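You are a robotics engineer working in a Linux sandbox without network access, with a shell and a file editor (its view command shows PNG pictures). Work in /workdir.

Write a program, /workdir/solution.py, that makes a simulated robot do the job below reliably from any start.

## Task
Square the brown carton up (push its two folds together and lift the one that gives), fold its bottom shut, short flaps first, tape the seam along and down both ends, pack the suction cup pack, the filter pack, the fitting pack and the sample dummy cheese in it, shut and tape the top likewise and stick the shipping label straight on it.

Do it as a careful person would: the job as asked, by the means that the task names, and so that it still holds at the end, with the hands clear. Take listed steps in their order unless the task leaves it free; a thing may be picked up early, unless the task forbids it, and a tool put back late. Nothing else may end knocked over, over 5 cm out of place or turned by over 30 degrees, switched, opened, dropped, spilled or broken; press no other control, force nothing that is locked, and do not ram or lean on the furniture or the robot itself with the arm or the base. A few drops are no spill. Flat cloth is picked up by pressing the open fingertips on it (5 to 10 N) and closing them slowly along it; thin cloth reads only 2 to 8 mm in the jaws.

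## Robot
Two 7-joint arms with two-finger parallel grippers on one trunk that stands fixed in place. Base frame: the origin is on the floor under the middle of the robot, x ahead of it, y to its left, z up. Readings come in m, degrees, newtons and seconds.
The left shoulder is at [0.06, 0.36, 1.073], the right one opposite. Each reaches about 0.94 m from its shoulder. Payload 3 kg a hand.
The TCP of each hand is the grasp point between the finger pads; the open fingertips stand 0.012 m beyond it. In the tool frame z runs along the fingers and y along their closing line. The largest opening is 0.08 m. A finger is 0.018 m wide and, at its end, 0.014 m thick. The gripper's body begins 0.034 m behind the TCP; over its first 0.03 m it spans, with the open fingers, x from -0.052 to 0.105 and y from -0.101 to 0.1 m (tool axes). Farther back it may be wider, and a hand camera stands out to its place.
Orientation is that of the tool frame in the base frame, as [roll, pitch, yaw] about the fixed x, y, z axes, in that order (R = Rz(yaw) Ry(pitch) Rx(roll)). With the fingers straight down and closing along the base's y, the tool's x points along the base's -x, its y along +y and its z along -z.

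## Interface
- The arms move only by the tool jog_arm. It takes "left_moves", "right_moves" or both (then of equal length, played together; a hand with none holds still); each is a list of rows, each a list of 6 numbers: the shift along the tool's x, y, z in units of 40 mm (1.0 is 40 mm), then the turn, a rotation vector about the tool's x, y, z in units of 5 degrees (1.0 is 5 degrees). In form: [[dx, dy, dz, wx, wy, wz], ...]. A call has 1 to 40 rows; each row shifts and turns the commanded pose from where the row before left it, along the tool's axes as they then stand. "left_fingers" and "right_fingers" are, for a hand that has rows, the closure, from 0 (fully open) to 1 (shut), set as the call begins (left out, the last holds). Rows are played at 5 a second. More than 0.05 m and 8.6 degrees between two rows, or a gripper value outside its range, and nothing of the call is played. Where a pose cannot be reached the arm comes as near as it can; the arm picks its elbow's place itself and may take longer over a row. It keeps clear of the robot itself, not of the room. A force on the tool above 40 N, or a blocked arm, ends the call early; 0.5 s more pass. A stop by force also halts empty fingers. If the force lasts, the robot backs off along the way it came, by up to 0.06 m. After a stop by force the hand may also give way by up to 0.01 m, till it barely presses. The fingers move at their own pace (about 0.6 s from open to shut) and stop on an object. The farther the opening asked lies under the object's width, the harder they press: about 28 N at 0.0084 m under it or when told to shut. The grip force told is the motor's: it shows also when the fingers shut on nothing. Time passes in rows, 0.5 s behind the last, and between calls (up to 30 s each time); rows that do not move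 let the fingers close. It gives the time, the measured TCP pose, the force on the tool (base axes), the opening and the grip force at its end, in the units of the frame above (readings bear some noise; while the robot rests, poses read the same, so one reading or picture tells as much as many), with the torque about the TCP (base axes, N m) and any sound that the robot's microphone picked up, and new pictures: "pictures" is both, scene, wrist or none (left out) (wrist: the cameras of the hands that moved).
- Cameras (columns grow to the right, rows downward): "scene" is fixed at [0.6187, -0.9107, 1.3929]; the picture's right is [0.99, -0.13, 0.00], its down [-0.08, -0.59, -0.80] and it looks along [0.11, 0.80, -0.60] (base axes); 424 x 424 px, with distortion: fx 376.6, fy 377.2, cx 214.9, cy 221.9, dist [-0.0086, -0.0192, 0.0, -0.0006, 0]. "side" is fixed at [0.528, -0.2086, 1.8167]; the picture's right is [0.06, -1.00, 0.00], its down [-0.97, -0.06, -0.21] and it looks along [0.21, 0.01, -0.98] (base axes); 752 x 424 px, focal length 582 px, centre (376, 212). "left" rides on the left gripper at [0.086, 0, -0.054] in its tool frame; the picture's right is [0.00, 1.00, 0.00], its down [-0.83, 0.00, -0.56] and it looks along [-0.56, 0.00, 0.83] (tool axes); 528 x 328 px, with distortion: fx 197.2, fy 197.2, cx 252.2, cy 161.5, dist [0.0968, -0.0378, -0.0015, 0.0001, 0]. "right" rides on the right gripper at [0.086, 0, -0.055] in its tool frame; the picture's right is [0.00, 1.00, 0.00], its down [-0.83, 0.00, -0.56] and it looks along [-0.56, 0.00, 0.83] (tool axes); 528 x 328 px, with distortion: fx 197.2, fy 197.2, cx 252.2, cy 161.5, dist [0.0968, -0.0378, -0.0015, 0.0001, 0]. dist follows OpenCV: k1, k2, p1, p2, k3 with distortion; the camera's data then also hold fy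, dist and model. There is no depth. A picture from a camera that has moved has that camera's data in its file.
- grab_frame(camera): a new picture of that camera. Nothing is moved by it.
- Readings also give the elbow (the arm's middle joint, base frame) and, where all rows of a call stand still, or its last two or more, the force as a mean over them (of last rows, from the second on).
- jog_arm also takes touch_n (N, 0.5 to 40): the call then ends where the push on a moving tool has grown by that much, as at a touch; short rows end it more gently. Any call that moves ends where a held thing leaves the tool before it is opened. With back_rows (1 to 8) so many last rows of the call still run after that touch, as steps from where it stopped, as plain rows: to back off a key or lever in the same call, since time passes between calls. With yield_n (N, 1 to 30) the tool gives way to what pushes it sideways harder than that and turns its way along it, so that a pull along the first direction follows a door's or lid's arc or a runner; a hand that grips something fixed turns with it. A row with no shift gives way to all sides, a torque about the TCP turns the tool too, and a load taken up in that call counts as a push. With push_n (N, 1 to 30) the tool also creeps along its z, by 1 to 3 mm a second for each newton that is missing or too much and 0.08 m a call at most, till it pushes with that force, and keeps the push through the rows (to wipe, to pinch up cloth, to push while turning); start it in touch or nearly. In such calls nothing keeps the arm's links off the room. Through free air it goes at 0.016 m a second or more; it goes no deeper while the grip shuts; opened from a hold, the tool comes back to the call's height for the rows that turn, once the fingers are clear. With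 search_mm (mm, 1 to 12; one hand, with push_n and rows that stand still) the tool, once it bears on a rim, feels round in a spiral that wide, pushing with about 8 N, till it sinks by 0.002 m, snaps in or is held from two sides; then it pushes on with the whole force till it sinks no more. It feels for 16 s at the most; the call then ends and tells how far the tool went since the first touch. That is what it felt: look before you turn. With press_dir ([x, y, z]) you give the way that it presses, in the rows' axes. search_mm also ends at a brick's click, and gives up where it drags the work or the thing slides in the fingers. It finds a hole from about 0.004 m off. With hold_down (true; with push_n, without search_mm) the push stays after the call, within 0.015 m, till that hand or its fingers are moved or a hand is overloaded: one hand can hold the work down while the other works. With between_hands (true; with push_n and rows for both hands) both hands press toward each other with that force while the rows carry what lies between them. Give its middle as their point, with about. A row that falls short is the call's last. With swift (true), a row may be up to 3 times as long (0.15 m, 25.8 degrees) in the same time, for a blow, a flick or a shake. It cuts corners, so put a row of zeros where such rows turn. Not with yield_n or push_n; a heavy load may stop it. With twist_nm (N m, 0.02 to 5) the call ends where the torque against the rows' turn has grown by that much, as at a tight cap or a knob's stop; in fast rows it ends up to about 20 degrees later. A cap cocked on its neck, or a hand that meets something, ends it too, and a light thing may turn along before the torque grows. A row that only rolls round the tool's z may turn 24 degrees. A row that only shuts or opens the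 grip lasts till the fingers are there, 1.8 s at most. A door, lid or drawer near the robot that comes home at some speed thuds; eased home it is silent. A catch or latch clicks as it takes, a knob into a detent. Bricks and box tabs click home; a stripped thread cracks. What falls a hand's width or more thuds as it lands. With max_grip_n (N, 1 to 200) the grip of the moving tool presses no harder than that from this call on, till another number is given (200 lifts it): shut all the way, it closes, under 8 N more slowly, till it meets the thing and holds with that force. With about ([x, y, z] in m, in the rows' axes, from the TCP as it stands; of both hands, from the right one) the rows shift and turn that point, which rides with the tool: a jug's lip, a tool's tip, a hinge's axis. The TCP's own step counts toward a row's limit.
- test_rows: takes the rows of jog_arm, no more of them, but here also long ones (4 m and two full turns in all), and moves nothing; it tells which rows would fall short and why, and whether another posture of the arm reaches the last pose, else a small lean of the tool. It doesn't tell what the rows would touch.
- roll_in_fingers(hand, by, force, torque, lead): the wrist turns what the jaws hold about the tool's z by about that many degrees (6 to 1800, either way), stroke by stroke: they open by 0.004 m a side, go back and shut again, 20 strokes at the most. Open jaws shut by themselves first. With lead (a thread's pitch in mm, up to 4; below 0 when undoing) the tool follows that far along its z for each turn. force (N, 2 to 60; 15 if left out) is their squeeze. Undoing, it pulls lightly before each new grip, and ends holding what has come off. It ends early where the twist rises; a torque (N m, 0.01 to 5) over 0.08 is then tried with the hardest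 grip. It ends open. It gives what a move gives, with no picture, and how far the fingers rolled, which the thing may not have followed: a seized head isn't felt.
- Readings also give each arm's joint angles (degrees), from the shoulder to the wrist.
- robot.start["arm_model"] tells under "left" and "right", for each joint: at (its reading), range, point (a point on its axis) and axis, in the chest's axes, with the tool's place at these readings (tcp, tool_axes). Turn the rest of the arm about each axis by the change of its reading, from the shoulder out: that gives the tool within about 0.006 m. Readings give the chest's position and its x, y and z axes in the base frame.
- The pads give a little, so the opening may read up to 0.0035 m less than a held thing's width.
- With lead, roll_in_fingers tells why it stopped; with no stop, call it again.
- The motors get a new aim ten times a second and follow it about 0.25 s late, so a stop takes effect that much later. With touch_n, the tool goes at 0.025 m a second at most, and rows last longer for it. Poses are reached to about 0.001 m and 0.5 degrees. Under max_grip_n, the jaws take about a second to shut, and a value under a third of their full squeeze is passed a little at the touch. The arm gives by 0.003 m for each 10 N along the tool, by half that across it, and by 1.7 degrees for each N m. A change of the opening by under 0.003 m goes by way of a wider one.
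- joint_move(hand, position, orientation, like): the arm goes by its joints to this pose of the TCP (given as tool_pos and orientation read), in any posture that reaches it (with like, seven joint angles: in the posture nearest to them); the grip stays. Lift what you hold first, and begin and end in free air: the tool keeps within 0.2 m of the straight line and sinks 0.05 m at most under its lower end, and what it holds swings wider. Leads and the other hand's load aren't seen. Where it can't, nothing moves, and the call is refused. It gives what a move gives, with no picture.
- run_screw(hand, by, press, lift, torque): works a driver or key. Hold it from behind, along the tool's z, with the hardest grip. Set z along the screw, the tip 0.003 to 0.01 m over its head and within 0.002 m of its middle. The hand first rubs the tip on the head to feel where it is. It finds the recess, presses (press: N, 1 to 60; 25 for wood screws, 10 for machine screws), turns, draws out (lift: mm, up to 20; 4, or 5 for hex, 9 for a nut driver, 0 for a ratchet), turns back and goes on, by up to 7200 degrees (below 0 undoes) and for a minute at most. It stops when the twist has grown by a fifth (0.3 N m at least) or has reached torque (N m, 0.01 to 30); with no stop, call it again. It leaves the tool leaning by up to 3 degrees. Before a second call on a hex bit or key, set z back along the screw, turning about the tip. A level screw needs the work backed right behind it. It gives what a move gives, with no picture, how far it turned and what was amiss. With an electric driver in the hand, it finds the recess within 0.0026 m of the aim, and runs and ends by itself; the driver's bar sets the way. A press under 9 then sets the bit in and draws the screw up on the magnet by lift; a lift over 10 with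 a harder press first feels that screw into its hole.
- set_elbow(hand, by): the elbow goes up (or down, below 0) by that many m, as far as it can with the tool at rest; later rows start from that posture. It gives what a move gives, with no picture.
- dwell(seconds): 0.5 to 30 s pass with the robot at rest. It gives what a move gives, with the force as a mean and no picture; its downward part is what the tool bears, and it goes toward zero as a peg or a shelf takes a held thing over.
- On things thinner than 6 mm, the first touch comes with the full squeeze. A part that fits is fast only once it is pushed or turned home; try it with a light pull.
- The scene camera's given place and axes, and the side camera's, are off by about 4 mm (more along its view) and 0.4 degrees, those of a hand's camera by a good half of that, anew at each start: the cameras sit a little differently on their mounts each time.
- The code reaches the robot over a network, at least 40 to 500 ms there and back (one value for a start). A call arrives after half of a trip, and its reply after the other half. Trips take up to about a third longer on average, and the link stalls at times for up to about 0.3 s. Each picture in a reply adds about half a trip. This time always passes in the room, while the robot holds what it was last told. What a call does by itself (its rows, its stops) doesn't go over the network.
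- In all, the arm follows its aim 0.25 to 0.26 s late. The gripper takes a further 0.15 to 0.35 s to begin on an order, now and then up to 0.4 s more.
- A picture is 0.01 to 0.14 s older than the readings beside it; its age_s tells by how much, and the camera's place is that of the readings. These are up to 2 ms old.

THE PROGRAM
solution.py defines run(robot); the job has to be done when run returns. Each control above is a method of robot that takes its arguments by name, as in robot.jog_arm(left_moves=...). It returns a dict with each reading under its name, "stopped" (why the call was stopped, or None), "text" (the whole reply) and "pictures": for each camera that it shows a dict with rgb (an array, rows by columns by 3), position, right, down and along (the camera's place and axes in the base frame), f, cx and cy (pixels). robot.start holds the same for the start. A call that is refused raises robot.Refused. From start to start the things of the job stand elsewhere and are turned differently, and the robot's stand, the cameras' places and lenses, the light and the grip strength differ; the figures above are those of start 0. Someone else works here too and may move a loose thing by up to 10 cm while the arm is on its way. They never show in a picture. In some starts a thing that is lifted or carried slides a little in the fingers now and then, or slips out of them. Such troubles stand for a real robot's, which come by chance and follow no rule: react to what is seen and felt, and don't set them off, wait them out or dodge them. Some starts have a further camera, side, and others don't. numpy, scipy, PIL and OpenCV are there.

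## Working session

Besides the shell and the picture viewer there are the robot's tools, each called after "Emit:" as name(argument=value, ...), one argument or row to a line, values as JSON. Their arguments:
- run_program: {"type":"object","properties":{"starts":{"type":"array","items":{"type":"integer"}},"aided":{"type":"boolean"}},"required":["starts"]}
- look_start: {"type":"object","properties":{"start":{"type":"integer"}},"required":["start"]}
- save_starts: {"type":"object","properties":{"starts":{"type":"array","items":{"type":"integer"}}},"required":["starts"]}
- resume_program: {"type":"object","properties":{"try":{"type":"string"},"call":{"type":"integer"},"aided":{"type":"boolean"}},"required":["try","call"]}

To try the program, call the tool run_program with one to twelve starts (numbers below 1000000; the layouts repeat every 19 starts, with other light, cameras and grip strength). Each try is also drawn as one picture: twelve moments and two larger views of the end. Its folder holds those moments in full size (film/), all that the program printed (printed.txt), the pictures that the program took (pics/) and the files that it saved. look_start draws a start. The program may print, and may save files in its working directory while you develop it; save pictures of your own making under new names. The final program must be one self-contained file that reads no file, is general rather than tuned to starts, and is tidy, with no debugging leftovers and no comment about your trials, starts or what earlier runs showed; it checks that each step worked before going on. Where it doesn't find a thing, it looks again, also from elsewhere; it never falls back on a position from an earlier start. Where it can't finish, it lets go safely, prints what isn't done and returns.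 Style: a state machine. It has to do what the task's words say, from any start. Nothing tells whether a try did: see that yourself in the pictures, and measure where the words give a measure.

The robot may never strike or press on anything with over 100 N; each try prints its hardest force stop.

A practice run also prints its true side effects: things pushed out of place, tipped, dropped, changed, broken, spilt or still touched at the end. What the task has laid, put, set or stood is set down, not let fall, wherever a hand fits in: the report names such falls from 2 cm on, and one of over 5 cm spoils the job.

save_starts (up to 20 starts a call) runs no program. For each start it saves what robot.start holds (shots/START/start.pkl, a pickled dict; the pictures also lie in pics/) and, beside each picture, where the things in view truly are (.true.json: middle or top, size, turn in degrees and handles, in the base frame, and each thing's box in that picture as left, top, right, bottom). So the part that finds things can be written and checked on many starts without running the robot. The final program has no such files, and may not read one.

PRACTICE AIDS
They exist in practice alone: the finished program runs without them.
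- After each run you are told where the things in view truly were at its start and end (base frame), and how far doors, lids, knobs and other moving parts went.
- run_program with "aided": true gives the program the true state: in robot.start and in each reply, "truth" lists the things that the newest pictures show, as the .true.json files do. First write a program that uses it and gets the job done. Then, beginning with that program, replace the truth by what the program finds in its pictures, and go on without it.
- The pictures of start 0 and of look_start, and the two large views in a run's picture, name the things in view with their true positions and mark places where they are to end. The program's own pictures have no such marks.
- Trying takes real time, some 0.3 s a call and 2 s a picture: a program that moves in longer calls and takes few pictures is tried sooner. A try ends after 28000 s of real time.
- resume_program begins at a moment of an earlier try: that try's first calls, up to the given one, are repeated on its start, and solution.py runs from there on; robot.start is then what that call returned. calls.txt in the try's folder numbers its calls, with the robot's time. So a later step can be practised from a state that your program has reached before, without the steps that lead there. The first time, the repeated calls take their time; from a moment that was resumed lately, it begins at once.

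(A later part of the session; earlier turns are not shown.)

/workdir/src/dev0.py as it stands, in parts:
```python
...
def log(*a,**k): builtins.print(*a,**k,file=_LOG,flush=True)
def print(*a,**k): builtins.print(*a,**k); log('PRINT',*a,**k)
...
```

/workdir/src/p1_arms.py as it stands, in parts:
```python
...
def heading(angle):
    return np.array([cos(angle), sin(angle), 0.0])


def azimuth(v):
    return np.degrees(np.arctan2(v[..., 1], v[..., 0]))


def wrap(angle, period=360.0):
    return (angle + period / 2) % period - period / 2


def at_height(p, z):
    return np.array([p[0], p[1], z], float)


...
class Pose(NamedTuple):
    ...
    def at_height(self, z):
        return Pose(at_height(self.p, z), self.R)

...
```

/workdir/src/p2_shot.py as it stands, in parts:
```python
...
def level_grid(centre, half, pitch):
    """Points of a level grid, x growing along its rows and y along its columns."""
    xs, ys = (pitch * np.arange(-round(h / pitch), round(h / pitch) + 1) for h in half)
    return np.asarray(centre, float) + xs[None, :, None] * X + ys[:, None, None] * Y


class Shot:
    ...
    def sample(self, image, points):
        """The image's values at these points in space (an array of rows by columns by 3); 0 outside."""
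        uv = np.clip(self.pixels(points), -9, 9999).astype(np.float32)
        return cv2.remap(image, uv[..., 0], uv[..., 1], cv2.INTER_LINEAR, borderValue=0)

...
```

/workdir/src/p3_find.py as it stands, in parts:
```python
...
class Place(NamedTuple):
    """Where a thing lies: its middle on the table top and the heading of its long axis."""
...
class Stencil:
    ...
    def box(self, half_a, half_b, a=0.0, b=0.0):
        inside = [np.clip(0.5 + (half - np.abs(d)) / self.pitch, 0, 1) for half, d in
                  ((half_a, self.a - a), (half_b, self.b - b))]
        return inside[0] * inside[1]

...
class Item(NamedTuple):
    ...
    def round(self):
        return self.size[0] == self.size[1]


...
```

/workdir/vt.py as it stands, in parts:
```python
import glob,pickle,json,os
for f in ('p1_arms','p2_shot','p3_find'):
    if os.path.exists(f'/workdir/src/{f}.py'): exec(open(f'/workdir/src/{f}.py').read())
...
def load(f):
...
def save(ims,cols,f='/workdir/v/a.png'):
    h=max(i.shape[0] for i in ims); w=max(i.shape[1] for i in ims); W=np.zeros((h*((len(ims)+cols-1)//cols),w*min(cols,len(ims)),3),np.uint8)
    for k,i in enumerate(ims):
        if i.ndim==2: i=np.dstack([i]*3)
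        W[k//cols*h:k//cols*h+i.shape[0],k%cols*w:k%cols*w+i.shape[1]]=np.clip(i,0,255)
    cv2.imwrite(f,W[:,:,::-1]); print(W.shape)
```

```bash
cd /workdir
cat > /tmp/b.py <<'E'
from vt import *
L=[]
for f in sorted(glob.glob('runs/03[79]*/shot_*right.pkl')+glob.glob('runs/04*/shot_*right.pkl')):
    p=pickle.load(open(f,'rb'))
    if 'see_box' in p['caller'] or 'fold_long_flaps' in p['caller']: L.append(f); print(len(L)-1,f[5:],p['extra']['state'],'brown carton' in p['truth'])
ims=[]
for i in (1,2,3,7,9,10,12,17):
    S=load(L[i]); l=cv2.GaussianBlur(np.log(S.colour+8),(0,0),.8)
    gx,gy=cv2.Sobel(l,cv2.CV_32F,1,0)/8,cv2.Sobel(l,cv2.CV_32F,0,1)/8
    g=np.sqrt((gx**2+gy**2).mean(2))
    ims+=[S.colour[::-1,::-1][40:,100:450],(255*np.clip(g/.06,0,1)*S.seen)[::-1,::-1][40:,100:450]]
save(ims,4)
E
rm -f v/a.png; python3 - < /tmp/b.py
```

```text
0 037_start2/shot_037_right.pkl true_up True
1 039_start2/shot_064_right.pkl true_up True
2 039_start2/shot_074_right.pkl true_up True
3 039_start2/shot_081_right.pkl fold_short_flaps True
4 040_start2/shot_036_right.pkl true_up True
5 040_start2/shot_048_right.pkl true_up True
6 040_start2/shot_055_right.pkl fold_short_flaps True
7 040_start2/shot_066_right.pkl fold_long_flaps True
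8 041_start2/shot_066_right.pkl fold_long_flaps True
9 041_start2/shot_077_right.pkl fold_long_flaps True
10 043_start2/shot_131_right.pkl check_tape True
11 043_start2/shot_140_right.pkl turn_over True
12 044_start2/shot_147_right.pkl pack_top True
13 045_start2/shot_148_right.pkl pack_top True
14 045_start2/shot_163_right.pkl pack_top True
15 045_start2/shot_192_right.pkl pack_top True
16 045_start2/shot_221_right.pkl pack_top True
17 045_start2/shot_236_right.pkl fold_short_flaps_top True
18 045_start2/shot_248_right.pkl fold_long_flaps_top True
19 045_start2/shot_259_right.pkl fold_long_flaps_top True
(1152, 1400, 3)
```

View /workdir/v/a.png

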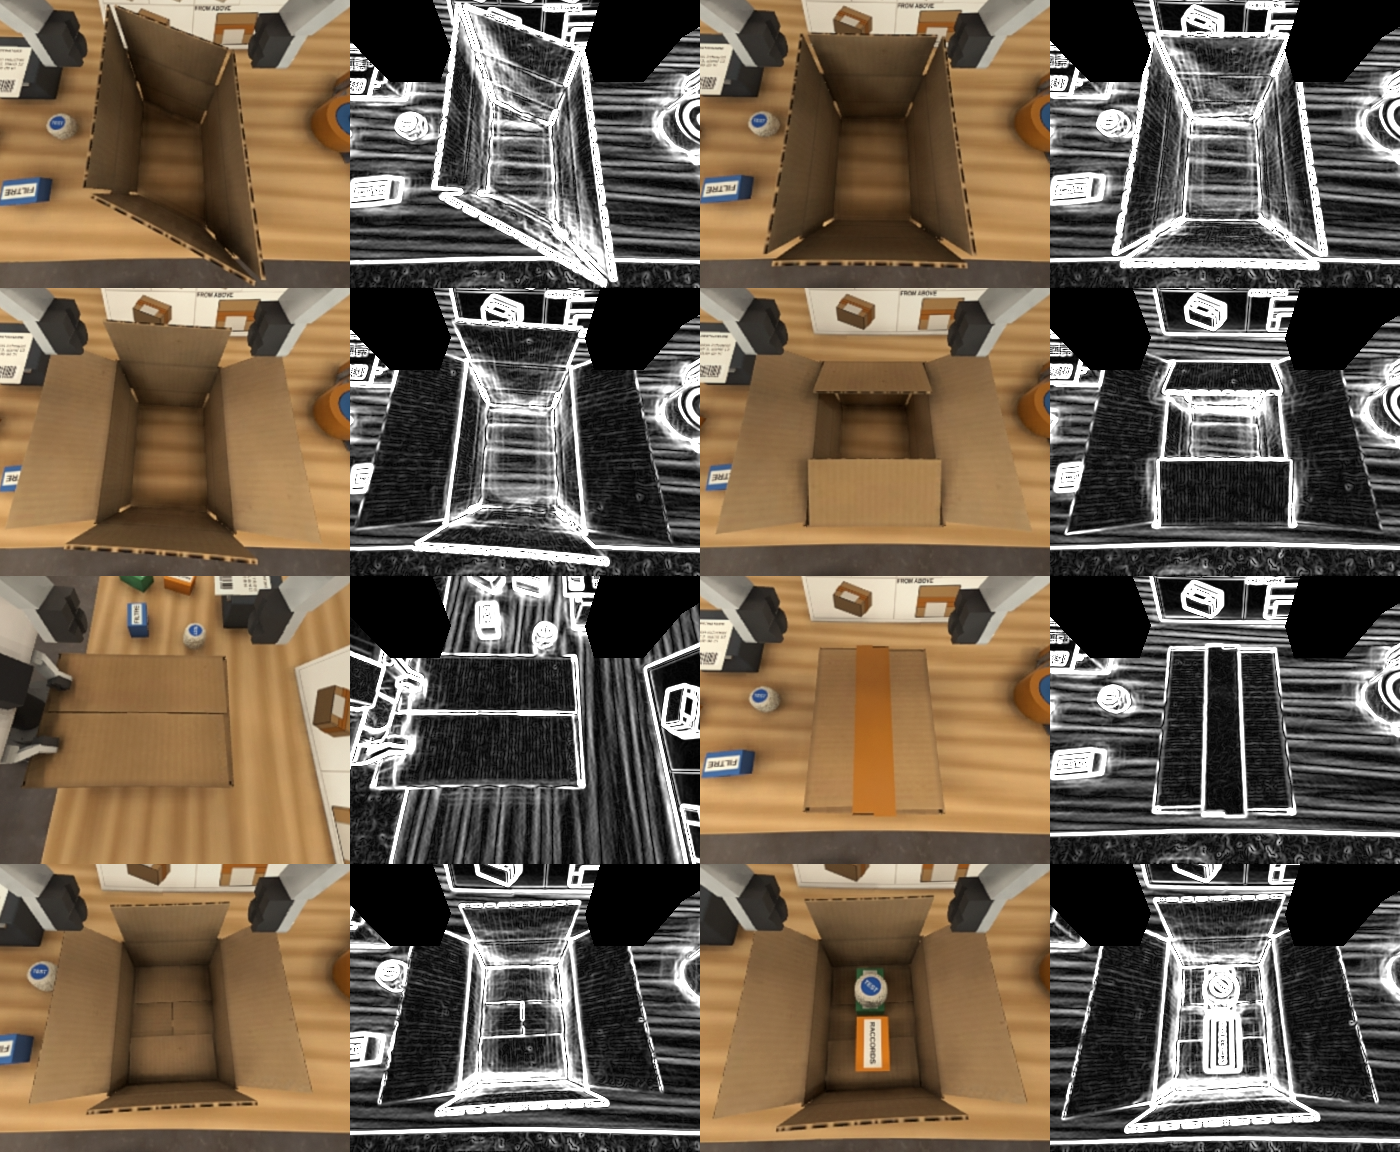

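```bash
cd /workdir; cat > src/p4_box.py <<'E'


# ---------------------------------------------------------------- finding the standing carton

class Edge(NamedTuple):
    """A pair of level edges of the carton: along its seam or not, how far off its middle, and above its rim."""
    lengthwise: bool
    offset: float
    height: float

    def points(self, yaw, skew):
        along, across = heading(yaw)[:2], heading(yaw + 90 + skew)[:2]
        run, aside = (0.098 * along, across) if self.lengthwise else (0.068 * across, along)
        return np.vstack([np.linspace(-1, 1, 15)[:, None] * run + side * self.offset * aside for side in (1, -1)])

    def contrast(self, shot, grid, yaw, skew):
        """How much each point of a level grid, raised to this edge's height, looks like such an edge."""
        view = cv2.GaussianBlur(np.log(shot.sample(shot.colour, grid + self.height * Z) + 8), (0, 0), 0.9)
        normal = heading(yaw + 90 if self.lengthwise else yaw + skew)
        slope = sum(cv2.Sobel(view, cv2.CV_32F, *order) * float(part) for order, part in zip(((1, 0), (0, 1)), normal))
        slope = np.sqrt(np.mean(slope ** 2, axis=2)) / 8
        seen = cv2.erode(shot.sample(shot.seen, grid + self.height * Z), np.ones((7, 7), np.uint8))
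        return slope / (slope + 0.03) * seen


# What shows of the carton from above, by the state of the flaps that are uppermost.
OUTLINES = {"up": (Edge(True, 0.0765, 0.076), Edge(False, 0.1065, 0.072)),
            "spread": (Edge(True, 0.075, 0.0), Edge(False, 0.1065, 0.072)),
            "shut": (Edge(True, 0.0775, 0.001), Edge(False, 0.107, 0.0), Edge(True, 0.0, 0.002)),
            "taped": (Edge(True, 0.0775, 0.001), Edge(False, 0.107, 0.0))}


def find_box(shot, box, skew, flaps, reach):
    """The carton within reach of where it was, and by how much it is out of square; the place holds the score."""
    edges, half = OUTLINES[flaps], round(0.17 + reach, 3)
    grid = level_grid(box.p, (half, half), 0.001)
    maps = [edge.contrast(shot, grid, box.yaw, skew) for edge in edges]
    best = 0.0, np.zeros(2), box.yaw, skew
    for span, step, turns, turn, blur in ((reach, 0.004, 3 + int(40 * reach), 2.5, 3.0), (0.005, 0.001, 3, 0.8, 1.8),
                                          (0.0012, 0.0004, 3, 0.25, 1.5)):
        blurred = [cv2.GaussianBlur(image, (0, 0), blur) for image in maps]
        shifts = level_grid((*best[1], 0), (span, span), step).reshape(-1, 3)[:, :2]
        steps, found = turn * np.arange(-turns, turns + 1), []
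        for yaw in best[2] + steps:
            for shear in best[3] + 1.6 * steps if flaps in ("up", "spread") else [skew]:
                cells = [(1000 * (shifts[:, None] + edge.points(yaw, shear) + half)).astype(np.float32) for edge in edges]
                score = np.mean([cv2.remap(image, cell, None, cv2.INTER_LINEAR).mean(axis=1)
                                 for image, cell in zip(blurred, cells)], axis=0)
                found.append((score.max(), shifts[score.argmax()], yaw, shear))
        best = max(found, key=lambda option: option[0])
    score, shift, yaw, shear = best
    return Place(box.p + (*shift, 0), float(yaw), float(score)), float(shear)
E
sed -i "s/('p1_arms','p2_shot','p3_find')/('p1_arms','p2_shot','p3_find','p4_box')/" vt.py
cat >> vt.py <<'E'
def truebox(T,rim):
    if 'brown carton' not in T or 'brown carton back wall' not in T: return None
    f,b=T['brown carton'],T['brown carton back wall']; F,B=np.array(f['centre']),np.array(b['centre'])
    yaw=wrap(f['yaw'],180); c=(F+B)/2; sk=None
    for k in('brown carton left wall','brown carton right wall'):
        if k in T: sk=(T[k]['now']-90)*(1 if rim>.88 else -1)
    if sk is None: sk=(90-b['now'])*(1 if rim>.88 else -1)
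    if 'brown carton left wall' in T and 'brown carton right wall' in T:
        yaw=wrap(azimuth(np.array(T['brown carton left wall']['centre'])-T['brown carton right wall']['centre']),180)
    return Place(at_height(c,rim),float(yaw)),sk
STAGE={'true_up':'up','turn_over':'up','fold_short_flaps':'spread','pack_top':'spread','fold_short_flaps_top':'spread','check_tape':'taped','check_tape_top':'taped'}
E
cat > /tmp/b.py <<'E'
from vt import *
import time
rng=np.random.default_rng(0)
for f in sorted(glob.glob('runs/03[79]*/shot_*right.pkl')+glob.glob('runs/04*/shot_*right.pkl')):
    p=pickle.load(open(f,'rb')); st=p['extra']['state']
    if 'see_box' in p['caller']: stage=STAGE.get(st)
    elif 'fold_long_flaps' in p['caller']: stage='shut'
    else: continue
    if not stage: continue
    S=load(f); box=Place(*S.extra['box']); t=truebox(S.truth,box.p[2]); out=''
    for reach in (.025,.11):
        pr=Place(t[0].p+(*rng.uniform(-.7*reach,.7*reach,2),0),t[0].yaw+rng.uniform(-5,5)); t0=time.time()
        b,sk=find_box(S,pr,t[1]+(rng.uniform(-8,8) if stage in('up','spread') else 0),stage,reach)
        out+=' | %5.1f %5.1f yaw %4.1f skew %4.1f sc %.2f %.1fs'%(*(1e3*(b.p-t[0].p)[:2]),b.yaw-t[0].yaw,sk-t[1],b.score,time.time()-t0)
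    wrong=' '.join('%s %.2f'%(k,find_box(S,t[0],t[1],k,.025)[0].score) for k in OUTLINES if k!=stage)
    print(f[5:8],f[-13:-10],'%-6s'%stage,out,wrong)
E
python3 - < /tmp/b.py
```

```text
037 037 up      |   1.4  -0.5 yaw -0.4 skew  0.7 sc 0.72 0.6s |   1.6  -0.4 yaw -0.3 skew  0.6 sc 0.72 4.1s spread 0.61 shut 0.53 taped 0.56
039 064 up      |   2.9   2.2 yaw  0.1 skew  0.0 sc 0.70 0.4s |   3.0   2.6 yaw  0.0 skew  0.1 sc 0.70 4.3s spread 0.60 shut 0.46 taped 0.56
039 074 up      |   1.1   0.5 yaw -0.3 skew  0.4 sc 0.62 0.5s |   1.0   0.5 yaw -0.4 skew  0.3 sc 0.63 3.4s spread 0.56 shut 0.44 taped 0.54
039 081 spread  |   0.4   1.9 yaw  0.2 skew  1.0 sc 0.64 0.5s |   0.6   1.8 yaw -0.1 skew  0.9 sc 0.64 4.0s up 0.47 shut 0.42 taped 0.56
040 036 up      |   3.6   2.2 yaw  0.3 skew  0.1 sc 0.71 0.5s |   3.6   2.0 yaw  0.1 skew  0.0 sc 0.71 4.4s spread 0.61 shut 0.47 taped 0.56
040 048 up      |   1.5   1.4 yaw -0.4 skew -0.0 sc 0.60 0.4s |   1.3   1.7 yaw -0.1 skew -0.3 sc 0.60 2.7s spread 0.60 shut 0.44 taped 0.53
040 055 spread  |   1.4   1.6 yaw -0.2 skew  0.3 sc 0.62 0.5s |   1.4   2.0 yaw -0.2 skew  0.1 sc 0.62 4.7s up 0.46 shut 0.42 taped 0.58
041 077 shut    |  -1.3  -0.0 yaw -0.4 skew  0.0 sc 0.57 0.5s |  -1.0   0.3 yaw -0.3 skew  0.0 sc 0.57 1.4s up 0.37 spread 0.42 taped 0.53
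043 131 taped   |   0.1   1.8 yaw -0.1 skew  0.0 sc 0.51 0.2s |   0.1   1.7 yaw -0.0 skew  0.0 sc 0.51 0.8s up 0.40 spread 0.46 shut 0.40
043 140 up      |   2.3   2.2 yaw  0.5 skew -1.2 sc 0.60 0.4s |   2.2   2.0 yaw  0.5 skew -0.7 sc 0.61 4.2s spread 0.55 shut 0.42 taped 0.53
044 147 spread  |   2.2   1.7 yaw  0.0 skew  0.2 sc 0.63 0.5s |   2.5   1.6 yaw  0.3 skew -0.3 sc 0.62 3.7s up 0.46 shut 0.45 taped 0.56
045 148 spread  |   2.4   1.6 yaw -0.1 skew  0.2 sc 0.61 0.4s |   2.5   1.7 yaw  0.1 skew -0.1 sc 0.60 4.1s up 0.45 shut 0.46 taped 0.56
045 163 spread  |   1.4   1.3 yaw -0.2 skew  0.2 sc 0.61 0.2s |   1.7   1.2 yaw -0.1 skew -0.1 sc 0.61 4.2s up 0.45 shut 0.48 taped 0.56
045 192 spread  |   1.7   1.0 yaw  0.3 skew -0.4 sc 0.62 0.5s |   1.8   1.0 yaw -0.0 skew -0.1 sc 0.63 3.7s up 0.46 shut 0.49 taped 0.56
045 221 spread  |   1.7   1.1 yaw  0.1 skew -0.4 sc 0.61 0.5s |   1.6   1.1 yaw  0.1 skew -0.2 sc 0.61 4.1s up 0.47 shut 0.48 taped 0.55
045 236 spread  |  16.4   1.4 yaw  0.1 skew -3.3 sc 0.60 0.4s |   1.8   0.9 yaw -0.1 skew -0.3 sc 0.60 4.4s up 0.47 shut 0.47 taped 0.56
045 259 shut    |  -1.8   0.4 yaw  0.6 skew  0.0 sc 0.58 0.4s |  -1.6   0.2 yaw  0.6 skew  0.0 sc 0.58 1.3s up 0.33 spread 0.41 taped 0.53
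```

```bash
cd /workdir; ls; wc -l src/*; cat build.py
```

```text
__pycache__
build.py
camu.py
e0.py
e1.py
exp_square.py
k1.py
kin.py
l.sh
layouts.py
lg.sh
lib0.py
mont.py
pics
runs
shots
solution.py
src
start0
v
vt.py
   48 src/dev0.py
   93 src/dev1.py
  260 src/p1_arms.py
  125 src/p2_shot.py
  170 src/p3_find.py
   52 src/p4_box.py
  294 src/p5_plan.py
  701 src/p6_job.py
   23 src/t1.py
 1766 total
import sys,re,base64,glob,argparse
ap=argparse.ArgumentParser(); ap.add_argument('--stop',default=''); ap.add_argument('--resume'); ap.add_argument('--first',default=''); ap.add_argument('--truthbox',action='store_true'); ap.add_argument('--final',action='store_true'); ap.add_argument('--extra')
a=ap.parse_args()
s=''.join(open(f).read() for f in sorted(glob.glob('/workdir/src/p[0-9]_*.py')))
if not a.final:
    job=open('/workdir/src/p6_job.py').read()
    states=sorted(set(re.findall(r'(?:return|else|=) self\.(\w+)(?= if|\n)',job))&set(re.findall(r'def (\w+)\(self\):',job))|{'survey'})
    res=base64.b64encode(open(glob.glob(a.resume)[0],'rb').read()).decode() if a.resume else None
    s+=open('/workdir/src/dev0.py').read()+f"STATES={states!r}\nSTOP={a.stop.split(',')!r}\nFIRST={a.first!r}\nAIDED_BOX={a.truthbox}\nRESUME={res!r}\n"+open('/workdir/src/dev1.py').read()
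    if a.extra: s+=open(a.extra).read()
    if a.resume: print('resume',glob.glob(a.resume)[0])
open('/workdir/solution.py','w').write(s); compile(s,'solution.py','exec'); print(len(s.splitlines()),'lines')
```

```bash
cd /workdir; cat src/p1_arms.py
```

```text
"""Squares up a flat carton, shuts and tapes its bottom, packs it, shuts and tapes its top and labels it.

The job is a state machine (class Job). Lengths are in metres, angles in degrees, forces in newtons,
and all places are in the base frame.
"""
from collections import Counter
from typing import NamedTuple

import cv2
import numpy as np
from scipy.optimize import least_squares
from scipy.spatial.transform import Rotation

X, Y, Z = np.eye(3)
HANDS = ("left", "right")
SIDE = {"left": 1, "right": -1}
OTHER = {"left": "right", "right": "left"}
OPENING = 0.08
TIP = 0.012


class Setback(Exception):
    """A step did not work out."""


# ---------------------------------------------------------------- geometry

def sin(angle):
    return np.sin(np.radians(angle))


def cos(angle):
    return np.cos(np.radians(angle))


def norm(v):
    return float(np.linalg.norm(v))


def unit(v):
    return np.asarray(v, float) / norm(v)


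def rot(axis, angle):
    return Rotation.from_rotvec(unit(axis) * np.radians(angle)).as_matrix()


def heading(angle):
    return np.array([cos(angle), sin(angle), 0.0])


def azimuth(v):
    return np.degrees(np.arctan2(v[..., 1], v[..., 0]))


def wrap(angle, period=360.0):
    return (angle + period / 2) % period - period / 2


def at_height(p, z):
    return np.array([p[0], p[1], z], float)


def frame(z, x_hint):
    """Tool axes with the fingers along z and the camera's side (x) as near to x_hint as can be."""
    z = unit(z)
    x = unit(x_hint - z * (x_hint @ z))
    return np.column_stack([x, np.cross(z, x), z])


class Pose(NamedTuple):
    """A TCP's place and its tool axes (as columns), or a stack of them."""
    p: np.ndarray
    R: np.ndarray

    def shifted(self, d):
        return Pose(self.p + d, self.R)

    def up(self, h):
        return self.shifted(h * Z)

    def at_height(self, z):
        return Pose(at_height(self.p, z), self.R)

    def turned(self, R, about):
        return Pose(about + R @ (self.p - about), R @ self.R)

    @property
    def tip(self):
        return self.p + TIP * self.R[:, 2]


def stack(poses):
    return Pose(np.array([pose.p for pose in poses]), np.array([pose.R for pose in poses]))


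def pointing(tip, way, dip):
    """Fingertips at tip, pointing along the level direction way and dipped, the camera behind or below."""
    z = way * cos(dip) - Z * sin(dip)
    return Pose(tip - TIP * z, frame(z, -way * sin(dip) - Z * cos(dip)))


def looking(eye, target, behind):
    """The pose that puts the hand's camera at eye, aimed at target, on the hand's side named by behind."""
    along = unit(target - eye)
    up = frame(along, behind)[:, 0]
    R = frame(0.83 * along + 0.56 * up, 0.83 * up - 0.56 * along)
    return Pose(eye - R @ np.array([0.086, 0.0, -0.0545]), R)


# ---------------------------------------------------------------- arms

class Arms:
    """Moves the two arms along lists of poses and keeps their newest readings."""

    STRETCH, WRIST_OFFSET, HAND_LENGTH = 0.712, 0.088, 0.21
    ROLL_RANGE = (-209.0, 119.0)

    def __init__(self, robot):
        self.robot = robot
        self.reply = robot.start
        self.heard = []
        chest = np.array(robot.start["chest position"])
        self.shoulder = {h: chest + np.array([0.06, 0.36 * SIDE[h], 0.0]) for h in HANDS}
        self.aim = {h: self.pose(h) for h in HANDS}

    def pose(self, hand):
        R = Rotation.from_euler("xyz", self.reply[hand + "_orientation"], degrees=True).as_matrix()
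        return Pose(np.array(self.reply[hand + "_tool_pos"], float), R)

    def force(self, hand):
        return np.array(self.reply[hand + "_contact_force"], float)

    def width(self, hand):
        return self.reply[hand + "_grip_width"]

    def joints(self, hand):
        return np.array(self.reply[hand + "_joint angles"], float)

    def slack(self, hand, pose):
        """How much farther the arm could stretch in this pose."""
        z = pose.R[..., 2]
        d = pose.p - self.HAND_LENGTH * z - self.shoulder[hand]
        along = np.sum(d * z, axis=-1)
        return self.STRETCH - np.hypot(np.sqrt(np.sum(d * d, axis=-1) - along ** 2) - self.WRIST_OFFSET, along)

    def within_reach(self, hand, pose):
        """The pose, drawn in toward the shoulder if the arm would fall short of it."""
        while self.slack(hand, pose) < 0.006:
            pose = pose.shifted(0.003 * unit(self.shoulder[hand] + 0.2 * pose.R[:, 2] - pose.p))
        return pose

    def _roll(self, hand, pose):
        """About the angle that the arm's last joint takes."""
        x, z = pose.R[..., 0], pose.R[..., 2]
        spin = azimuth(x + z * x[..., 2:] / (1 - z[..., 2:]))
        middle = np.mean(self.ROLL_RANGE)
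        return middle + wrap(SIDE[hand] * (spin - 180 - azimuth(pose.p - self.shoulder[hand])) - middle)

    def roll_margin(self, hand, pose):
        roll = self._roll(hand, pose)
        return np.minimum(roll - self.ROLL_RANGE[0], self.ROLL_RANGE[1] - roll)

    @staticmethod
    def _lean(pose):
        """The rotation vector that takes fingers from straight down to this pose's direction."""
        axis = np.cross(-Z, pose.R[:, 2])
        return unit(axis) * np.arctan2(norm(axis), -pose.R[2, 2]) if norm(axis) > 1e-9 else np.zeros(3)

    def _between(self, hand, a, b, f):
        """A pose part of the way from a to b, turning the way round that the wrist allows."""
        p = a.p + (b.p - a.p) * f
        turn = Rotation.from_matrix(a.R.T @ b.R)
        if turn.magnitude() < 0.6:
            return Pose(p, a.R @ Rotation.from_rotvec(turn.as_rotvec() * f).as_matrix())
        roll = (1 - f) * self._roll(hand, a) + f * self._roll(hand, b)
        spin = SIDE[hand] * roll + 180 + azimuth(p - self.shoulder[hand])
        lean = Rotation.from_rotvec((1 - f) * self._lean(a) + f * self._lean(b)).as_matrix()
        return Pose(p, lean @ frame(-Z, heading(spin)))

    def _rows_needed(self, hand, a, b, step, turn):
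        axes = [self._between(hand, a, b, f).R for f in np.linspace(0, 1, 9)]
        angle = 8 * max(np.degrees(Rotation.from_matrix(r.T @ s).magnitude()) for r, s in zip(axes, axes[1:]))
        return max(1, int(np.ceil(max(norm(b.p - a.p) / step, angle / turn) - 0.02)))

    @staticmethod
    def _rows(start, poses):
        rows = []
        for a, b in zip([start] + poses, poses):
            turn = np.degrees(Rotation.from_matrix(a.R.T @ b.R).as_rotvec())
            rows.append([float(v) for v in (*(a.R.T @ (b.p - a.p) / 0.04), *(turn / 5))])
        return rows

    def _take(self, reply):
        self.reply = reply
        for line in reply["text"].splitlines():
            if line.startswith("heard:"):
                self.heard += [sound.strip() for sound in line[6:].split(",")]

    def move(self, left=None, right=None, step=0.035, turn=7.5, lf=None, rf=None, **options):
        """Moves through the given poses, both hands in step. True if a touch that was asked for ended it."""
        ways = {h: [w] if isinstance(w, Pose) else list(w) for h, w in zip(HANDS, (left, right)) if w is not None}
        paths = {h: [self.aim[h]] for h in ways}
        for i in range(max(len(w) for w in ways.values())):
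            legs = {h: (paths[h][-1], w[min(i, len(w) - 1)]) for h, w in ways.items()}
            count = max(self._rows_needed(h, *leg, step, turn) for h, leg in legs.items())
            for h, leg in legs.items():
                paths[h] += [self._between(h, *leg, j / count) for j in range(1, count + 1)]
        for hand, closure in zip(HANDS, (lf, rf)):
            if closure is not None:
                options[hand + "_fingers"] = float(closure)
        for first in range(1, len(next(iter(paths.values()))), 40):
            part = {h: path[first:first + 40] for h, path in paths.items()}
            rows = {h + "_moves": self._rows(self.aim[h], poses) for h, poses in part.items()}
            self._take(self.robot.jog_arm(**rows, **options))
            stopped, short = self.reply["stopped"], "out of reach" in self.reply["text"]
            for h, poses in part.items():
                adrift = stopped or short or "push_n" in options or norm(self.force(h)) < 2
                self.aim[h] = self.pose(h) if adrift else poses[-1]
            if stopped and "touch_n" in options and "as was asked" in stopped:
                return True
            if stopped or short:
                raise Setback(stopped or "a pose was out of reach")
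        return False

    def go(self, hand, way, closure=None, **options):
        return self.move(**{hand: way, hand[0] + "f": closure}, **options)

    def true_up(self, *hands):
        """Lets the next move start from the measured pose, which takes out what the arm was off by."""
        for hand in hands:
            self.aim[hand] = self.pose(hand)

    def grip(self, hand, closure, **options):
        self.go(hand, [self.aim[hand]] * 4, closure, **options)
        return self.width(hand)

    def press(self, hand, force, rows=8, toward=-Z, to=None, **options):
        """Presses with this force, standing still or moving on to the given poses."""
        way = [float(v) for v in self.aim[hand].R.T @ toward]
        self.go(hand, to or [self.aim[hand]] * rows, push_n=force, press_dir=way, **options)

    def wound(self, hand):
        q = self.joints(hand)
        return q[1] < 0 or abs(q[0]) > 70 or abs(q[2]) > 70 or abs(q[4]) > 100

    def swing_to(self, hand, pose):
        """Goes to a pose by the joints, into the posture with the elbow up and nothing wound."""
        first = -SIDE[hand] * azimuth(pose.p - self.shoulder[hand])
        like = [float(first), 25.0, 0.0, 95.0, 0.0, 55.0, float(self._roll(hand, pose))]
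        orientation = Rotation.from_matrix(pose.R).as_euler("xyz", degrees=True)
        self._take(self.robot.joint_move(hand=hand, position=[float(v) for v in pose.p],
                                         orientation=[float(v) for v in orientation], like=like))
        self.aim[hand] = self.pose(hand)
        if self.reply["stopped"]:
            raise Setback(self.reply["stopped"])

    def wait(self, seconds):
        self._take(self.robot.dwell(seconds=seconds))
```

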